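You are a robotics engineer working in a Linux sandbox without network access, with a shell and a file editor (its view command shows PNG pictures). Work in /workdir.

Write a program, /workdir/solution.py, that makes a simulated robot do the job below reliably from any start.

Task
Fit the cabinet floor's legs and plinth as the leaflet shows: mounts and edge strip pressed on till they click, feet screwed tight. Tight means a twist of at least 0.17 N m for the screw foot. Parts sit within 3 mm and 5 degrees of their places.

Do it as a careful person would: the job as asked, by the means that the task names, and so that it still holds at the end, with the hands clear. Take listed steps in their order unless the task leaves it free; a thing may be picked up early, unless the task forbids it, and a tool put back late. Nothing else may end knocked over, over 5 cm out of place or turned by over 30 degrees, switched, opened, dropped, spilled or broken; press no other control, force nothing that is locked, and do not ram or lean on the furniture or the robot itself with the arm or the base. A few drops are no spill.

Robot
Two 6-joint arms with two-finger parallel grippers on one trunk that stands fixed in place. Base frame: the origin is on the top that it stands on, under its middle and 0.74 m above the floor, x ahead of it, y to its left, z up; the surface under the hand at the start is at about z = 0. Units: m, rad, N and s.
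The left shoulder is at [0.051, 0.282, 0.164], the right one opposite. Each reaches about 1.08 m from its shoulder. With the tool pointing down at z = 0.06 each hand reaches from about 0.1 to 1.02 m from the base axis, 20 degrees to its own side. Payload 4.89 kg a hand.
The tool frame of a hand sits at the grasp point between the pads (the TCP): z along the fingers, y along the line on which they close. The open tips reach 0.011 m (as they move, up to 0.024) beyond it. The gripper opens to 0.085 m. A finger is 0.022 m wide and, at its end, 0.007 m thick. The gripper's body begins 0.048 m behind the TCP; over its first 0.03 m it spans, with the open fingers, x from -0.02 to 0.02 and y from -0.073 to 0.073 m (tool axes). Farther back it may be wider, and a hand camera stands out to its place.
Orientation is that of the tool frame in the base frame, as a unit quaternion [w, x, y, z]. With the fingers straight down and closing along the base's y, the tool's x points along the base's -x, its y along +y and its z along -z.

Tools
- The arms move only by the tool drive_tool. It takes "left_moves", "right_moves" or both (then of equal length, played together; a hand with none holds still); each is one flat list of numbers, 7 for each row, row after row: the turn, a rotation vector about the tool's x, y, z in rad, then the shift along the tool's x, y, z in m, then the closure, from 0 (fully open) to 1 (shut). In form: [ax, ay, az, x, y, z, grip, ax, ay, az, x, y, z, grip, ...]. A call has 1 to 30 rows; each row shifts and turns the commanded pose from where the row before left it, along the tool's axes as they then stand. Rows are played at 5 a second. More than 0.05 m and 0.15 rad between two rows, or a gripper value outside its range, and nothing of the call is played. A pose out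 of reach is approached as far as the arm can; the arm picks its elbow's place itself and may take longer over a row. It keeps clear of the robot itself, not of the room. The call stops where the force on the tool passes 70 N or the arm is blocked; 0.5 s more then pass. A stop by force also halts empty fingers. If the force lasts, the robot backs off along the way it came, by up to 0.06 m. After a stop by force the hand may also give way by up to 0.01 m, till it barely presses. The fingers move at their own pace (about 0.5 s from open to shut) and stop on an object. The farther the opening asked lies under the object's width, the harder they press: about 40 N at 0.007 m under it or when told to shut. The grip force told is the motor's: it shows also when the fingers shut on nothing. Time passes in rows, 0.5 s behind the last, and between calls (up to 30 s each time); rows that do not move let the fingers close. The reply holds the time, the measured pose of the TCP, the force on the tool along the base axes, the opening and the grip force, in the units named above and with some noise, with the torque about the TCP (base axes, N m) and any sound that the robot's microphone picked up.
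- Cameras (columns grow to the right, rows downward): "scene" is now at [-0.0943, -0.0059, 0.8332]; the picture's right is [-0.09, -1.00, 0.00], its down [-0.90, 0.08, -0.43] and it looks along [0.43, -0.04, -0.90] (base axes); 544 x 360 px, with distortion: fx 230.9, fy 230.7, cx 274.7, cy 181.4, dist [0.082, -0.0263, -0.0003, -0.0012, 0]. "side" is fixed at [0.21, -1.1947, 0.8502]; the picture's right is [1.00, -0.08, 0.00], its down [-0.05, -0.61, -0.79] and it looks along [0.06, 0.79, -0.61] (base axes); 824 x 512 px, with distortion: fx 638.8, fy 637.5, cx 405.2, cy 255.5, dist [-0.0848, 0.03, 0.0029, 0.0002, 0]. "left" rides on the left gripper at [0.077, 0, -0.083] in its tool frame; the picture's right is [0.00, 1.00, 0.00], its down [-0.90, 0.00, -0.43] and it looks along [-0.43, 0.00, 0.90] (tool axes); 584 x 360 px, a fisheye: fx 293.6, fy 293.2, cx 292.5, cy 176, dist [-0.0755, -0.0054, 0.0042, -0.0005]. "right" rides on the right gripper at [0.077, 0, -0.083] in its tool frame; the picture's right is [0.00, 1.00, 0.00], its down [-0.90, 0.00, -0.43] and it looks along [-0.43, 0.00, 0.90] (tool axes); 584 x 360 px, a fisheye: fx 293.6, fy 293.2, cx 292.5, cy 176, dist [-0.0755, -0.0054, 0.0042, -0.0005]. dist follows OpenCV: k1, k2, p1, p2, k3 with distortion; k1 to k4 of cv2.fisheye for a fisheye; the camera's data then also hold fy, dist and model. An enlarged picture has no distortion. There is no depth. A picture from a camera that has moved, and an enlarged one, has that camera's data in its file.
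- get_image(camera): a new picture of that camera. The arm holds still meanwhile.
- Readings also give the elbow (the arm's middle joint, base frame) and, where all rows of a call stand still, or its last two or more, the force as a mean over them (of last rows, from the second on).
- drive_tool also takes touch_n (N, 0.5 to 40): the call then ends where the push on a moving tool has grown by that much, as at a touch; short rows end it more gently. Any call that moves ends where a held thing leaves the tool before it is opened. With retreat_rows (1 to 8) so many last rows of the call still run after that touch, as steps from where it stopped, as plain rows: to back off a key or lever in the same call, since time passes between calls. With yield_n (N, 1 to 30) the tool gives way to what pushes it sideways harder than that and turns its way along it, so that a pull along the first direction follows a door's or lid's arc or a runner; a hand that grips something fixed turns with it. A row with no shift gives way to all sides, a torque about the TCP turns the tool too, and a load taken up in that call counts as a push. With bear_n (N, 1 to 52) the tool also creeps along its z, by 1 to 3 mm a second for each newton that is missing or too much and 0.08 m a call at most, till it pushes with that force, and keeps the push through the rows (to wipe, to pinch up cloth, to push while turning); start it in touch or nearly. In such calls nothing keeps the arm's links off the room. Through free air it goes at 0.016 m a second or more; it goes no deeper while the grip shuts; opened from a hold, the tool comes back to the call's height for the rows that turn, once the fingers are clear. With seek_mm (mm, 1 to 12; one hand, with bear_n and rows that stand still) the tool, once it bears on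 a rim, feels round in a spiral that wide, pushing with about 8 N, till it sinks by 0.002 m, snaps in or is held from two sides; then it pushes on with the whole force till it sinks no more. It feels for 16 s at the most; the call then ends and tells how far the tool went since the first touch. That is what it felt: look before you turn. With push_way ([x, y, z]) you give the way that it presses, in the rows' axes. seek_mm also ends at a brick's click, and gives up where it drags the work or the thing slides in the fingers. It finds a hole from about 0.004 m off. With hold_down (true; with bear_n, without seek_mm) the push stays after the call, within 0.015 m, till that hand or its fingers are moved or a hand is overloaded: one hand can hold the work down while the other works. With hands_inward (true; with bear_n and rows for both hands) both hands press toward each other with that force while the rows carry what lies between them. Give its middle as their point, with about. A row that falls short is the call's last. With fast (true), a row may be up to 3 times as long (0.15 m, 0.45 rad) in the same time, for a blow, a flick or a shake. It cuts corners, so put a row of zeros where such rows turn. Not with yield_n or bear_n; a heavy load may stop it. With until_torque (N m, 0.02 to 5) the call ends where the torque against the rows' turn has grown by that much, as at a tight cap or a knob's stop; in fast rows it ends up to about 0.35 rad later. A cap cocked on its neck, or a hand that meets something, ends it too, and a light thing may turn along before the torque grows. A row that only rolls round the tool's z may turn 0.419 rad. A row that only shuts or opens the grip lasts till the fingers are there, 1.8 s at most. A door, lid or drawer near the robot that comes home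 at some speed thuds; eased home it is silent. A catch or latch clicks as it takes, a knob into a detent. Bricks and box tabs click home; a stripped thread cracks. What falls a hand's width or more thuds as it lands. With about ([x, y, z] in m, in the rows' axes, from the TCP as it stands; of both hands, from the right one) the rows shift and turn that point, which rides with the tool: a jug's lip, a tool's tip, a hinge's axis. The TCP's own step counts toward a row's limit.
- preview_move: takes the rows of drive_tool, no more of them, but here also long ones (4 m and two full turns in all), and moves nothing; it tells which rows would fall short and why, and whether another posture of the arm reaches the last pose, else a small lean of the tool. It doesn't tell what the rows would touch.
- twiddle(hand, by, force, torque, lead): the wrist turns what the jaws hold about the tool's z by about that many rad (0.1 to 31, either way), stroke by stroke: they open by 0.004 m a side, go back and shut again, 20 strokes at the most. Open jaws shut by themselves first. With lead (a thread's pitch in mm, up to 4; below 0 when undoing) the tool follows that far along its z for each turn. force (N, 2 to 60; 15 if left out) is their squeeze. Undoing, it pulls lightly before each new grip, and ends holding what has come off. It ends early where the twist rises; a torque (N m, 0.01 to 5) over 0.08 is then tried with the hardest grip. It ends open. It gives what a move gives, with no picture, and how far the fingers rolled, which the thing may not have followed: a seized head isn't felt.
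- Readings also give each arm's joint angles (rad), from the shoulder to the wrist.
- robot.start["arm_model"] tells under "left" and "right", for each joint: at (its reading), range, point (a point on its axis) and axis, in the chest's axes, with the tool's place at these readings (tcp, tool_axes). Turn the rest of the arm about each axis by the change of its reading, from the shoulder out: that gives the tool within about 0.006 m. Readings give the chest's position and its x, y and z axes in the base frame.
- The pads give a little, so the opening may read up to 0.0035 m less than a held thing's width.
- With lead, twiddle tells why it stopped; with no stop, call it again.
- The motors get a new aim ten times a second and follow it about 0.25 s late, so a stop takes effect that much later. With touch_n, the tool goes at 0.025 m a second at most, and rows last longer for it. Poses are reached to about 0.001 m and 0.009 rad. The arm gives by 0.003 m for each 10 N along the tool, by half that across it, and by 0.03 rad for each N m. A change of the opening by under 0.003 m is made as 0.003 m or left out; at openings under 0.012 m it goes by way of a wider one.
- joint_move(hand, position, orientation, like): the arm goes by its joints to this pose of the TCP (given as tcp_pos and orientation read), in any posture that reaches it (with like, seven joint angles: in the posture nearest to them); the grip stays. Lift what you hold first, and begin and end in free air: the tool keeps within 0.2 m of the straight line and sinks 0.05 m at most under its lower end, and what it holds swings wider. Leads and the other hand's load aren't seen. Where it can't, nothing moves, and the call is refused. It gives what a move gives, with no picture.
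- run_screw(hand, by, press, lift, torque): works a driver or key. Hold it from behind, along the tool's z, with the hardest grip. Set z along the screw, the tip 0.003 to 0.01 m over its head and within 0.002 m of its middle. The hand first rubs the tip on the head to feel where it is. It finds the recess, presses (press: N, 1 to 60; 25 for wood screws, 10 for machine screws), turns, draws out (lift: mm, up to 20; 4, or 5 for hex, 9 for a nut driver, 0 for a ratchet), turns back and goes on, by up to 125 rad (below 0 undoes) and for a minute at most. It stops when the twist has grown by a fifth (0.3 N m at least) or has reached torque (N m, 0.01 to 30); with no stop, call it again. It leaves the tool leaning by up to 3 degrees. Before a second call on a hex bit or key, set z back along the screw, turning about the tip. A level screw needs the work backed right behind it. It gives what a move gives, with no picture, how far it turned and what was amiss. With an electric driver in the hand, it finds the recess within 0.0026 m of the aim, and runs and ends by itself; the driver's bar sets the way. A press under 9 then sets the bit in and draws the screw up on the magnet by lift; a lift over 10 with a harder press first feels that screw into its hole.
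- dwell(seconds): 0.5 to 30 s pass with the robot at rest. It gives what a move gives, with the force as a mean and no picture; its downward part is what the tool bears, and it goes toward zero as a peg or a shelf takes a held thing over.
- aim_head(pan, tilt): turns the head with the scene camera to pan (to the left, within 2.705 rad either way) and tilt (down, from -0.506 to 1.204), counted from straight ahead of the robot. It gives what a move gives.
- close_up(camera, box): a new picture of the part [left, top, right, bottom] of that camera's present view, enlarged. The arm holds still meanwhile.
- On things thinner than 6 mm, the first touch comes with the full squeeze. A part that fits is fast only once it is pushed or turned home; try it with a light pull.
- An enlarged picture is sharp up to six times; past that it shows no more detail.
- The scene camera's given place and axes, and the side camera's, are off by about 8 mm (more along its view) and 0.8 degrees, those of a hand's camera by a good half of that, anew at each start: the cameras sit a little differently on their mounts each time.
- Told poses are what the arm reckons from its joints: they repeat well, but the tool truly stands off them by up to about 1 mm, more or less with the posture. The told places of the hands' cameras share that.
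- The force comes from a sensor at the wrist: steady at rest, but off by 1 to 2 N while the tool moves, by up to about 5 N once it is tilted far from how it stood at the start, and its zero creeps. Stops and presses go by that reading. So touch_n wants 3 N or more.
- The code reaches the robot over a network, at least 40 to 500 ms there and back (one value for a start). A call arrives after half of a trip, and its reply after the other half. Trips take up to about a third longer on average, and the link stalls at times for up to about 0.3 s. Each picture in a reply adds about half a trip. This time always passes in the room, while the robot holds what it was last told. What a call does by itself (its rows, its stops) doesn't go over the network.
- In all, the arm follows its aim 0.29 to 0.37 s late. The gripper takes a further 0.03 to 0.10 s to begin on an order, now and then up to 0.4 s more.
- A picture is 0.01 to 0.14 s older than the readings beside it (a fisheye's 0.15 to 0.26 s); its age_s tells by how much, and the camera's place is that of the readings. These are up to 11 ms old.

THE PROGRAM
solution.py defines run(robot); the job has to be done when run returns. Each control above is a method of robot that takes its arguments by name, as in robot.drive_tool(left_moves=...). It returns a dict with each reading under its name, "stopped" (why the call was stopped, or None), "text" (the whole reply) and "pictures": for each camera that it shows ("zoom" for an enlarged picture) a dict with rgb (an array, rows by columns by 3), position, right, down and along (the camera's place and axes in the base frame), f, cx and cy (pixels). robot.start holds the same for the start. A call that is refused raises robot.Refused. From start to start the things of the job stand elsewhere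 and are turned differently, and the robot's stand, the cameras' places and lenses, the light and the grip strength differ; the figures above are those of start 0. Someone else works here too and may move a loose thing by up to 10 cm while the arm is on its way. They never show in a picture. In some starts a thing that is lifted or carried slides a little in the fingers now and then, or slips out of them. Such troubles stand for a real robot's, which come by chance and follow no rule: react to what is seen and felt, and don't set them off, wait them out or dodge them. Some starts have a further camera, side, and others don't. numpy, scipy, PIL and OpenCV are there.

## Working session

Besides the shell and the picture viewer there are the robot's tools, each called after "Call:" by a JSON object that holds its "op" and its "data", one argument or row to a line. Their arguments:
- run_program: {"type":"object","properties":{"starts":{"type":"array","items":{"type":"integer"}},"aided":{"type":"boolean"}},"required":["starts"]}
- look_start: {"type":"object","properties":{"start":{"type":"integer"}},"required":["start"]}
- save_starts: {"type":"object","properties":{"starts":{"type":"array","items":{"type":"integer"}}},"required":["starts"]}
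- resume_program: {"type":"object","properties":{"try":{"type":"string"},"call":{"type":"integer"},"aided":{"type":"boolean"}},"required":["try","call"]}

Start 0 reads:
time: 0.0
left_tcp_pos: [0.6594, 0.2449, 0.25]
left_orientation: [0.0, 0.0, 1.0, 0.0]
left_force: [0.0, 0.0, 0.0]
left_torque: [0.0, 0.0, 0.0]
left_finger_gap: 0.0852
left_grip_force: 0.0
left_joint angles: [0.068, 0.3, 0.0, 1.471, 1.772, 1.571, 0.068]
left_elbow: [0.185, 0.4042, 0.5701]
right_tcp_pos: [0.6533, -0.2818, 0.2712]
right_orientation: [0.0, 0.0, 1.0, 0.001]
right_force: [0.0, 0.0, 0.0]
right_torque: [0.0, 0.0, 0.0]
right_finger_gap: 0.0852
right_grip_force: 0.0
right_joint angles: [0.007, 0.255, 0.0, 1.475, 1.728, 1.569, 0.007]
right_elbow: [0.167, -0.4122, 0.5749]
chest position: [-0.0001, 0.0002, 0.164]
chest axes: [[1.0, 0.0, 0.0], [0.0, 1.0, 0.0], [0.0, 0.0, 1.0]]
head pan, tilt: [-0.089, 1.124]
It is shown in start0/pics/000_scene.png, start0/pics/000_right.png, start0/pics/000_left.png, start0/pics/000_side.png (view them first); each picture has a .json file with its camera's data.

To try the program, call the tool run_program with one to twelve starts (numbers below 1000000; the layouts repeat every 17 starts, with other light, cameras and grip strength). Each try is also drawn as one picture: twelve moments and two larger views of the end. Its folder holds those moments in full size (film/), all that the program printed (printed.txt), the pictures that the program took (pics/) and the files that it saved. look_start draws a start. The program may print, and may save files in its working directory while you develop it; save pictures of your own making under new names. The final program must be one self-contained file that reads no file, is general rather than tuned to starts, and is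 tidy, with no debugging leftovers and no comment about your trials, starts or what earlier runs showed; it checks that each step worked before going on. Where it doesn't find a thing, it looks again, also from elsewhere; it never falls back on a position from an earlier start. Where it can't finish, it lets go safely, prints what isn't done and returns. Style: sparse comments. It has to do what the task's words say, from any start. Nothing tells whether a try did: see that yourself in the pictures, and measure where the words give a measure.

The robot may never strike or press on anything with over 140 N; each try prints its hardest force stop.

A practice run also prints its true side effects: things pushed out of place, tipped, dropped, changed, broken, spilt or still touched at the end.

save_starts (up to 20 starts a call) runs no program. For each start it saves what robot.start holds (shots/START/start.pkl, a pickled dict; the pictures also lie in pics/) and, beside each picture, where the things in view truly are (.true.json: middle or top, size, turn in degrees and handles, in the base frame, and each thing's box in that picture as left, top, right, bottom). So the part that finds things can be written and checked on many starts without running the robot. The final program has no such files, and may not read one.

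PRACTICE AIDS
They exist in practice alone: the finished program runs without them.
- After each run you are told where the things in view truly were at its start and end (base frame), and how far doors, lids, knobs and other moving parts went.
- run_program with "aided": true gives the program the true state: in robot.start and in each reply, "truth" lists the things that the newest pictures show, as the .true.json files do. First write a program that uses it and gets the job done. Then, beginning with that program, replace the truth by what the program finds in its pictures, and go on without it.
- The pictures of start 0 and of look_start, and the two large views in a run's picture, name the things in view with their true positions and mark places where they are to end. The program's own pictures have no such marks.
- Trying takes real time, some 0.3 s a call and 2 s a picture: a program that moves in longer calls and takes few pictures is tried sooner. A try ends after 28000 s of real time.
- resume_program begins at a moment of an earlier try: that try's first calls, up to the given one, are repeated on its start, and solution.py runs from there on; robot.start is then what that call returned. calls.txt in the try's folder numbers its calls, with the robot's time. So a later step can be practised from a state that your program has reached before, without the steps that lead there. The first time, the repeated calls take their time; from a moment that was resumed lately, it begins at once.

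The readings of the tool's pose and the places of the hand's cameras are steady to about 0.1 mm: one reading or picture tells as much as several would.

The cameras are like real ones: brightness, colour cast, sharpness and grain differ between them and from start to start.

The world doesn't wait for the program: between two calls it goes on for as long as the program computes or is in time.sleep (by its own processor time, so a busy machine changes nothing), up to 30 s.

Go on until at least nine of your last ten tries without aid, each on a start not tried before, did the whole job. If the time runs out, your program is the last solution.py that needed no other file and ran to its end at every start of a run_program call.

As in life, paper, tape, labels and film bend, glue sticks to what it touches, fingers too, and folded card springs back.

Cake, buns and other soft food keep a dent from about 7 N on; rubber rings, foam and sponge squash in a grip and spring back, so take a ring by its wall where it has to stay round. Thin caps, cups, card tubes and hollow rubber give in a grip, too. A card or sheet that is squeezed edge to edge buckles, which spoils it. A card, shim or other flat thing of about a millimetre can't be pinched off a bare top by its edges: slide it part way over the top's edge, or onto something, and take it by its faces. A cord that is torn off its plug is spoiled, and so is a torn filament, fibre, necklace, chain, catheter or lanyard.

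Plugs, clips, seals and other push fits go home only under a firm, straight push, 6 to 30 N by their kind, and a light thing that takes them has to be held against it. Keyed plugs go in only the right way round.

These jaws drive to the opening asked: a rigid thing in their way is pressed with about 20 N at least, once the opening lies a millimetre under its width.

```bash
cd /workdir; ls -laR . | head -50; for f in start0/pics/*.json; do echo $f; cat $f; echo; done; nproc; python3 -V
```

```text
.:
total 16
drwxr-xr-x  4 agent agent 4096 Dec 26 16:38 .
drwxr-xr-x 22 root  root  4096 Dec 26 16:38 ..
drwxr-xr-x  2 agent agent 4096 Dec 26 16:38 pics
drwxr-xr-x  3 agent agent 4096 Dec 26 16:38 start0

./pics:
total 8
drwxr-xr-x 2 agent agent 4096 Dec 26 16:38 .
drwxr-xr-x 4 agent agent 4096 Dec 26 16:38 ..

./start0:
total 12
drwxr-xr-x 3 agent agent 4096 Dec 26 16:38 .
drwxr-xr-x 4 agent agent 4096 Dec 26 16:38 ..
drwxr-xr-x 2 agent agent 4096 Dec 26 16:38 pics

./start0/pics:
total 1464
drwxr-xr-x 2 agent agent   4096 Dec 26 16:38 .
drwxr-xr-x 3 agent agent   4096 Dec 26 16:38 ..
-rw-r--r-- 1 agent agent    274 Jan  1  1970 000_left.json
-rw-r--r-- 1 agent agent 283077 Jan  1  1970 000_left.png
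-rw-r--r-- 1 agent agent    272 Jan  1  1970 000_right.json
-rw-r--r-- 1 agent agent 297226 Jan  1  1970 000_right.png
-rw-r--r-- 1 agent agent    280 Jan  1  1970 000_scene.json
-rw-r--r-- 1 agent agent 315942 Jan  1  1970 000_scene.png
-rw-r--r-- 1 agent agent    272 Jan  1  1970 000_side.json
-rw-r--r-- 1 agent agent 568159 Jan  1  1970 000_side.png
start0/pics/000_left.json
{"position": [0.5829, 0.2456, 0.3337], "right": [0.0011, 1.0, -0.0002], "down": [0.9029, -0.001, 0.4301], "along": [0.4301, -0.0007, -0.9029], "f": 293.6, "cx": 292.5, "cy": 176.0, "fy": 293.2, "dist": [-0.0755, -0.0054, 0.0042, -0.0005], "model": "fisheye", "age_s": 0.202}
start0/pics/000_right.json
{"position": [0.5769, -0.2821, 0.3541], "right": [0.0006, 1.0, 0.001], "down": [0.9031, -0.001, 0.4295], "along": [0.4295, 0.0006, -0.9031], "f": 293.6, "cx": 292.5, "cy": 176.0, "fy": 293.2, "dist": [-0.0755, -0.0054, 0.0042, -0.0005], "model": "fisheye", "age_s": 0.239}
start0/pics/000_scene.json
{"position": [-0.0943, -0.0059, 0.8332], "right": [-0.0886, -0.9961, 0.0], "down": [-0.8984, 0.0799, -0.4319], "along": [0.4302, -0.0382, -0.9019], "f": 230.9, "cx": 274.7, "cy": 181.4, "fy": 230.7, "dist": [0.082, -0.0263, -0.0003, -0.0012, 0], "model": "radial", "age_s": 0.028}
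start0/pics/000_side.json
{"position": [0.21, -1.1947, 0.8502], "right": [0.9967, -0.0807, 0.0], "down": [-0.0494, -0.6104, -0.7906], "along": [0.0638, 0.788, -0.6124], "f": 638.8, "cx": 405.2, "cy": 255.5, "fy": 637.5, "dist": [-0.0848, 0.03, 0.0029, 0.0002, 0], "model": "radial", "age_s": 0.065}
2
Python 3.13.15
```

View /workdir/start0/pics/000_scene.png

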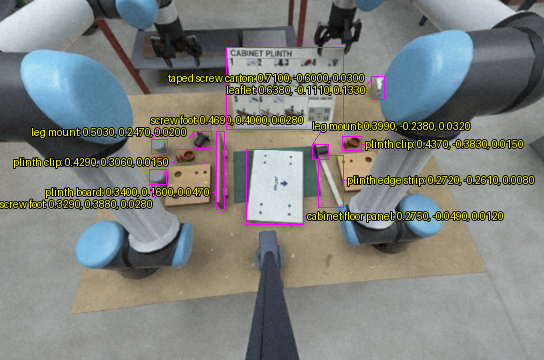

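View /workdir/start0/pics/000_right.png

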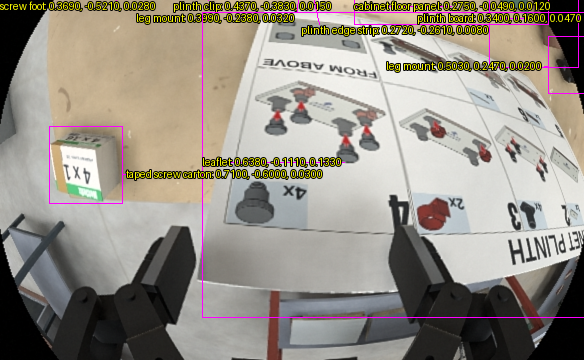

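View /workdir/start0/pics/000_left.png

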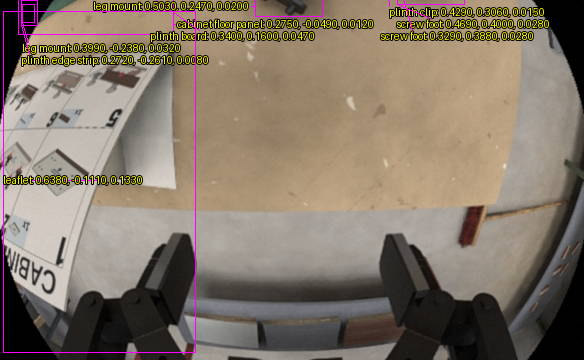

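View /workdir/start0/pics/000_side.png

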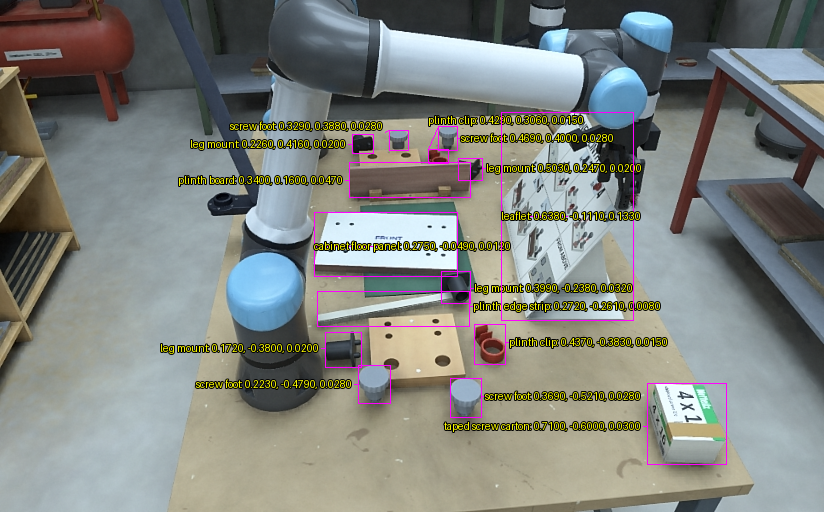

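Call:
{"op": "save_starts", "data": {
  "starts": [0,1,2,3,4,5,6,7,8,9,10,11,12,13,14,15,16]
}}

```text
shots/0: start.pkl, pics/000_scene.true.json, pics/000_right.true.json, pics/000_left.true.json, pics/000_side.true.json
shots/1: start.pkl, pics/000_scene.true.json, pics/000_right.true.json, pics/000_left.true.json, pics/000_side.true.json
shots/2: start.pkl, pics/000_scene.true.json, pics/000_right.true.json, pics/000_left.true.json, pics/000_side.true.json
shots/3: start.pkl, pics/000_scene.true.json, pics/000_right.true.json, pics/000_left.true.json, pics/000_side.true.json
shots/4: start.pkl, pics/000_scene.true.json, pics/000_right.true.json, pics/000_left.true.json, pics/000_side.true.json
shots/5: start.pkl, pics/000_scene.true.json, pics/000_right.true.json, pics/000_left.true.json, pics/000_side.true.json
shots/6: start.pkl, pics/000_scene.true.json, pics/000_right.true.json, pics/000_left.true.json, pics/000_side.true.json
shots/7: start.pkl, pics/000_scene.true.json, pics/000_right.true.json, pics/000_left.true.json, pics/000_side.true.json
shots/8: start.pkl, pics/000_scene.true.json, pics/000_right.true.json, pics/000_left.true.json, pics/000_side.true.json
shots/9: start.pkl, pics/000_scene.true.json, pics/000_right.true.json, pics/000_left.true.json, pics/000_side.true.json
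shots/10: start.pkl, pics/000_scene.true.json, pics/000_right.true.json, pics/000_left.true.json, pics/000_side.true.json
shots/11: start.pkl, pics/000_scene.true.json, pics/000_right.true.json, pics/000_left.true.json, pics/000_side.true.json
shots/12: start.pkl, pics/000_scene.true.json, pics/000_right.true.json, pics/000_left.true.json, pics/000_side.true.json
shots/13: start.pkl, pics/000_scene.true.json, pics/000_right.true.json, pics/000_left.true.json, pics/000_side.true.json
shots/14: start.pkl, pics/000_scene.true.json, pics/000_right.true.json, pics/000_left.true.json, pics/000_side.true.json
shots/15: start.pkl, pics/000_scene.true.json, pics/000_right.true.json, pics/000_left.true.json, pics/000_side.true.json
shots/16: start.pkl, pics/000_scene.true.json, pics/000_right.true.json, pics/000_left.true.json, pics/000_side.true.json
```

```bash
cd /workdir; ls -R shots | head -40; cat shots/0/pics/*side.true.json; python3 -c "
import pickle
d=pickle.load(open('shots/0/start.pkl','rb'))
for k,v in d.items():
    if k!='pictures': print(k,':',v)
for k,v in d['pictures'].items(): print(k,{a:(b if a!='rgb' else b.shape) for a,b in v.items()})
"; pip list 2>/dev/null
```

```text
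shots:
0
1
10
11
12
13
14
15
16
2
3
4
5
6
7
8
9

shots/0:
pics
start.pkl

shots/0/pics:
000_left.json
000_left.png
000_left.true.json
000_right.json
000_right.png
000_right.true.json
000_scene.json
000_scene.png
000_scene.true.json
000_side.json
000_side.png
000_side.true.json

shots/1:
pics
start.pkl
{"time_s": 0.0, "things": [{"name": "cabinet floor panel", "centre": [0.275, -0.049, 0.012], "size": [0.3, 0.2, 0.018], "yaw": -8.0, "tilt": 0, "foot_top_z": [0.003, 0.021], "box": [314, 212, 457, 276]}, {"name": "plinth clip", "centre": [0.429, 0.306, 0.015], "size": [0.044, 0.072, 0.03], "yaw": -164.0, "tilt": 0, "foot_top_z": [0.0, 0.03], "box": [428, 149, 448, 163]}, {"name": "plinth clip", "centre": [0.437, -0.383, 0.015], "size": [0.044, 0.072, 0.03], "yaw": -164.0, "tilt": 0, "foot_top_z": [0.0, 0.03], "box": [474, 324, 505, 364]}, {"name": "plinth board", "centre": [0.34, 0.16, 0.047], "size": [0.296, 0.012, 0.078], "yaw": 0.0, "tilt": 0, "foot_top_z": [0.008, 0.086], "box": [349, 162, 470, 197]}, {"name": "leg mount", "centre": [0.503, 0.247, 0.02], "size": [0.058, 0.042, 0.061], "yaw": -124.0, "tilt": 95, "foot_top_z": [-0.004, 0.043], "box": [458, 158, 482, 180]}, {"name": "screw foot", "centre": [0.469, 0.4, 0.028], "size": [0.052, 0.052, 0.056], "yaw": 24.0, "tilt": 0, "foot_top_z": [0.0, 0.056], "box": [438, 126, 457, 150]}, {"name": "leg mount", "centre": [0.172, -0.38, 0.02], "size": [0.058, 0.042, 0.061], "yaw": -93.0, "tilt": 95, "foot_top_z": [-0.004, 0.043], "box": [325, 332, 361, 367]}, {"name": "screw foot", "centre": [0.369, -0.521, 0.028], "size": [0.052, 0.052, 0.056], "yaw": 119.0, "tilt": 0, "foot_top_z": [0.0, 0.056], "box": [450, 378, 481, 417]}, {"name": "leg mount", "centre": [0.226, 0.416, 0.02], "size": [0.058, 0.042, 0.061], "yaw": -164.0,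 "tilt": 95, "foot_top_z": [-0.004, 0.043], "box": [352, 134, 373, 153]}, {"name": "screw foot", "centre": [0.329, 0.388, 0.028], "size": [0.052, 0.052, 0.056], "yaw": 80.0, "tilt": 0, "foot_top_z": [0.0, 0.056], "box": [389, 130, 408, 150]}, {"name": "leg mount", "centre": [0.399, -0.238, 0.032], "size": [0.058, 0.042, 0.061], "yaw": 7.0, "tilt": 90, "foot_top_z": [0.011, 0.053], "box": [441, 271, 470, 303]}, {"name": "screw foot", "centre": [0.223, -0.479, 0.028], "size": [0.052, 0.052, 0.056], "yaw": 49.0, "tilt": 0, "foot_top_z": [0.0, 0.056], "box": [358, 365, 390, 403]}, {"name": "plinth edge strip", "centre": [0.272, -0.261, 0.008], "size": [0.303, 0.019, 0.015], "yaw": -170.0, "tilt": 0, "foot_top_z": [0.0, 0.015], "box": [317, 291, 469, 326]}, {"name": "leaflet", "centre": [0.638, -0.111, 0.133], "size": [0.42, 0.193, 0.265], "yaw": -95.0, "tilt": 0, "foot_top_z": [0.0, 0.265], "box": [501, 112, 633, 320]}, {"name": "taped screw carton", "centre": [0.71, -0.6, 0.03], "size": [0.11, 0.08, 0.06], "yaw": -98.0, "tilt": 0, "foot_top_z": [0.0, 0.06], "box": [647, 383, 726, 464]}]}stopped : None
text : time: 0.0
left_tcp_pos: [0.6594, 0.2449, 0.25]
left_orientation: [0.0, 0.0, 1.0, 0.0]
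left_force: [0.0, 0.0, 0.0]
left_torque: [0.0, 0.0, 0.0]
left_finger_gap: 0.0852
left_grip_force: 0.0
left_joint angles: [0.068, 0.3, 0.0, 1.471, 1.772, 1.571, 0.068]
left_elbow: [0.185, 0.4042, 0.5701]
right_tcp_pos: [0.6533, -0.2818, 0.2712]
right_orientation: [0.0, 0.0, 1.0, 0.001]
right_force: [0.0, 0.0, 0.0]
right_torque: [0.0, 0.0, 0.0]
right_finger_gap: 0.0852
right_grip_force: 0.0
right_joint angles: [0.007, 0.255, 0.0, 1.475, 1.728, 1.569, 0.007]
right_elbow: [0.167, -0.4122, 0.5749]
chest position: [-0.0001, 0.0002, 0.164]
chest axes: [[1.0, 0.0, 0.0], [0.0, 1.0, 0.0], [0.0, 0.0, 1.0]]
head pan, tilt: [-0.089, 1.124]
time : 0.0
left_tcp_pos : [0.6594, 0.2449, 0.25]
left_orientation : [0.0, 0.0, 1.0, 0.0]
left_force : [0.0, 0.0, 0.0]
left_torque : [0.0, 0.0, 0.0]
left_finger_gap : 0.0852
left_grip_force : 0.0
left_joint angles : [0.068, 0.3, 0.0, 1.471, 1.772, 1.571, 0.068]
left_elbow : [0.185, 0.4042, 0.5701]
right_tcp_pos : [0.6533, -0.2818, 0.2712]
right_orientation : [0.0, 0.0, 1.0, 0.001]
right_force : [0.0, 0.0, 0.0]
right_torque : [0.0, 0.0, 0.0]
right_finger_gap : 0.0852
right_grip_force : 0.0
right_joint angles : [0.007, 0.255, 0.0, 1.475, 1.728, 1.569, 0.007]
right_elbow : [0.167, -0.4122, 0.5749]
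chest position : [-0.0001, 0.0002, 0.164]
chest axes : [[1.0, 0.0, 0.0], [0.0, 1.0, 0.0], [0.0, 0.0, 1.0]]
head pan, tilt : [-0.089, 1.124]
arm_model : {'left': {'at': [0.06789, 0.30037, 0.0, 1.47079, 1.77099, 1.5708, 0.06772], 'range': [[-2.96706, 2.96706], [-1.65806, 1.95477], [0.0, 0.0], [0.03491, 2.86234], [-1.15192, 4.76475], [-2.96706, 2.96706], [-3.05433, 3.05433]], 'point': [[0.06, 0.42, 0.0], [0.0506, 0.2823, 0.0], [0.0506, 0.2823, 0.0], [0.185, 0.4045, 0.406], [0.5682, 0.3784, 0.328], [0.5596, 0.2517, 0.328], [0.6594, 0.2449, 0.228]], 'axis': [[0.0, 0.0, -1.0], [0.0679, 0.9977, 0.0], [0.0, 0.0, 0.0], [0.0679, 0.9977, 0.0], [-0.0679, -0.9977, 0.0], [0.9977, -0.0679, -0.0001], [0.0001, 0.0, 1.0]], 'slides': [False, False, False, False, False, False, False], 'tcp': [0.6593, 0.2449, 0.086], 'tool_axes': [[-1.0, 0.0003, 0.0001], [0.0003, 1.0, 0.0], [-0.0001, 0.0, -1.0]]}, 'right': {'at': [0.00646, 0.25499, 0.0, 1.47411, 1.7284, 1.56957, 0.00611], 'range': [[-2.96706, 2.96706], [-1.65806, 1.95477], [0.0, 0.0], [0.03491, 2.86234], [-1.15192, 4.76475], [-2.96706, 2.96706], [-3.05433, 3.05433]], 'point': [[0.06, -0.42, 0.0], [0.0591, -0.282, 0.0], [0.0591, -0.282, 0.0], [0.1672, -0.4123, 0.4113], [0.5543, -0.4098, 0.3495], [0.5534, -0.2828, 0.3495], [0.6534, -0.2821, 0.2494]], 'axis': [[0.0, 0.0, 1.0], [-0.0064, 1.0, 0.0], [0.0, 0.0, 0.0], [-0.0064, 1.0, 0.0], [0.0064, -1.0, 0.0], [-1.0, -0.0064, 0.0006], [-0.0006, 0.0012, -1.0]], 'slides': [False, False, False, False, False, False, False], 'tcp': [0.6533, -0.2819, 0.1074], 'tool_axes': [[-1.0, -0.0003, 0.0006], [-0.0003, 1.0, 0.0012], [-0.0006, 0.0012, -1.0]]}}
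scene {'position': array([-0.0943, -0.0059,  0.8332]), 'right': array([-0.0886, -0.9961,  0.    ]), 'down': array([-0.8984,  0.0799, -0.4319]), 'along': array([ 0.4302, -0.0382, -0.9019]), 'f': 230.9, 'cx': 274.7, 'cy': 181.4, 'fy': 230.7, 'dist': array([ 0.082 , -0.0263, -0.0003, -0.0012,  0.    ]), 'model': 'radial', 'age_s': 0.028, 'rgb': (360, 544, 3)}
right {'position': array([ 0.5769, -0.2821,  0.3541]), 'right': array([6.e-04, 1.e+00, 1.e-03]), 'down': array([ 0.9031, -0.001 ,  0.4295]), 'along': array([ 4.295e-01,  6.000e-04, -9.031e-01]), 'f': 293.6, 'cx': 292.5, 'cy': 176.0, 'fy': 293.2, 'dist': array([-0.0755, -0.0054,  0.0042, -0.0005]), 'model': 'fisheye', 'age_s': 0.239, 'rgb': (360, 584, 3)}
left {'position': array([0.5829, 0.2456, 0.3337]), 'right': array([ 1.1e-03,  1.0e+00, -2.0e-04]), 'down': array([ 0.9029, -0.001 ,  0.4301]), 'along': array([ 4.301e-01, -7.000e-04, -9.029e-01]), 'f': 293.6, 'cx': 292.5, 'cy': 176.0, 'fy': 293.2, 'dist': array([-0.0755, -0.0054,  0.0042, -0.0005]), 'model': 'fisheye', 'age_s': 0.202, 'rgb': (360, 584, 3)}
side {'position': array([ 0.21  , -1.1947,  0.8502]), 'right': array([ 0.9967, -0.0807,  0.    ]), 'down': array([-0.0494, -0.6104, -0.7906]), 'along': array([ 0.0638,  0.788 , -0.6124]), 'f': 638.8, 'cx': 405.2, 'cy': 255.5, 'fy': 637.5, 'dist': array([-0.0848,  0.03  ,  0.0029,  0.0002,  0.    ]), 'model': 'radial', 'age_s': 0.065, 'rgb': (512, 824, 3)}
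```

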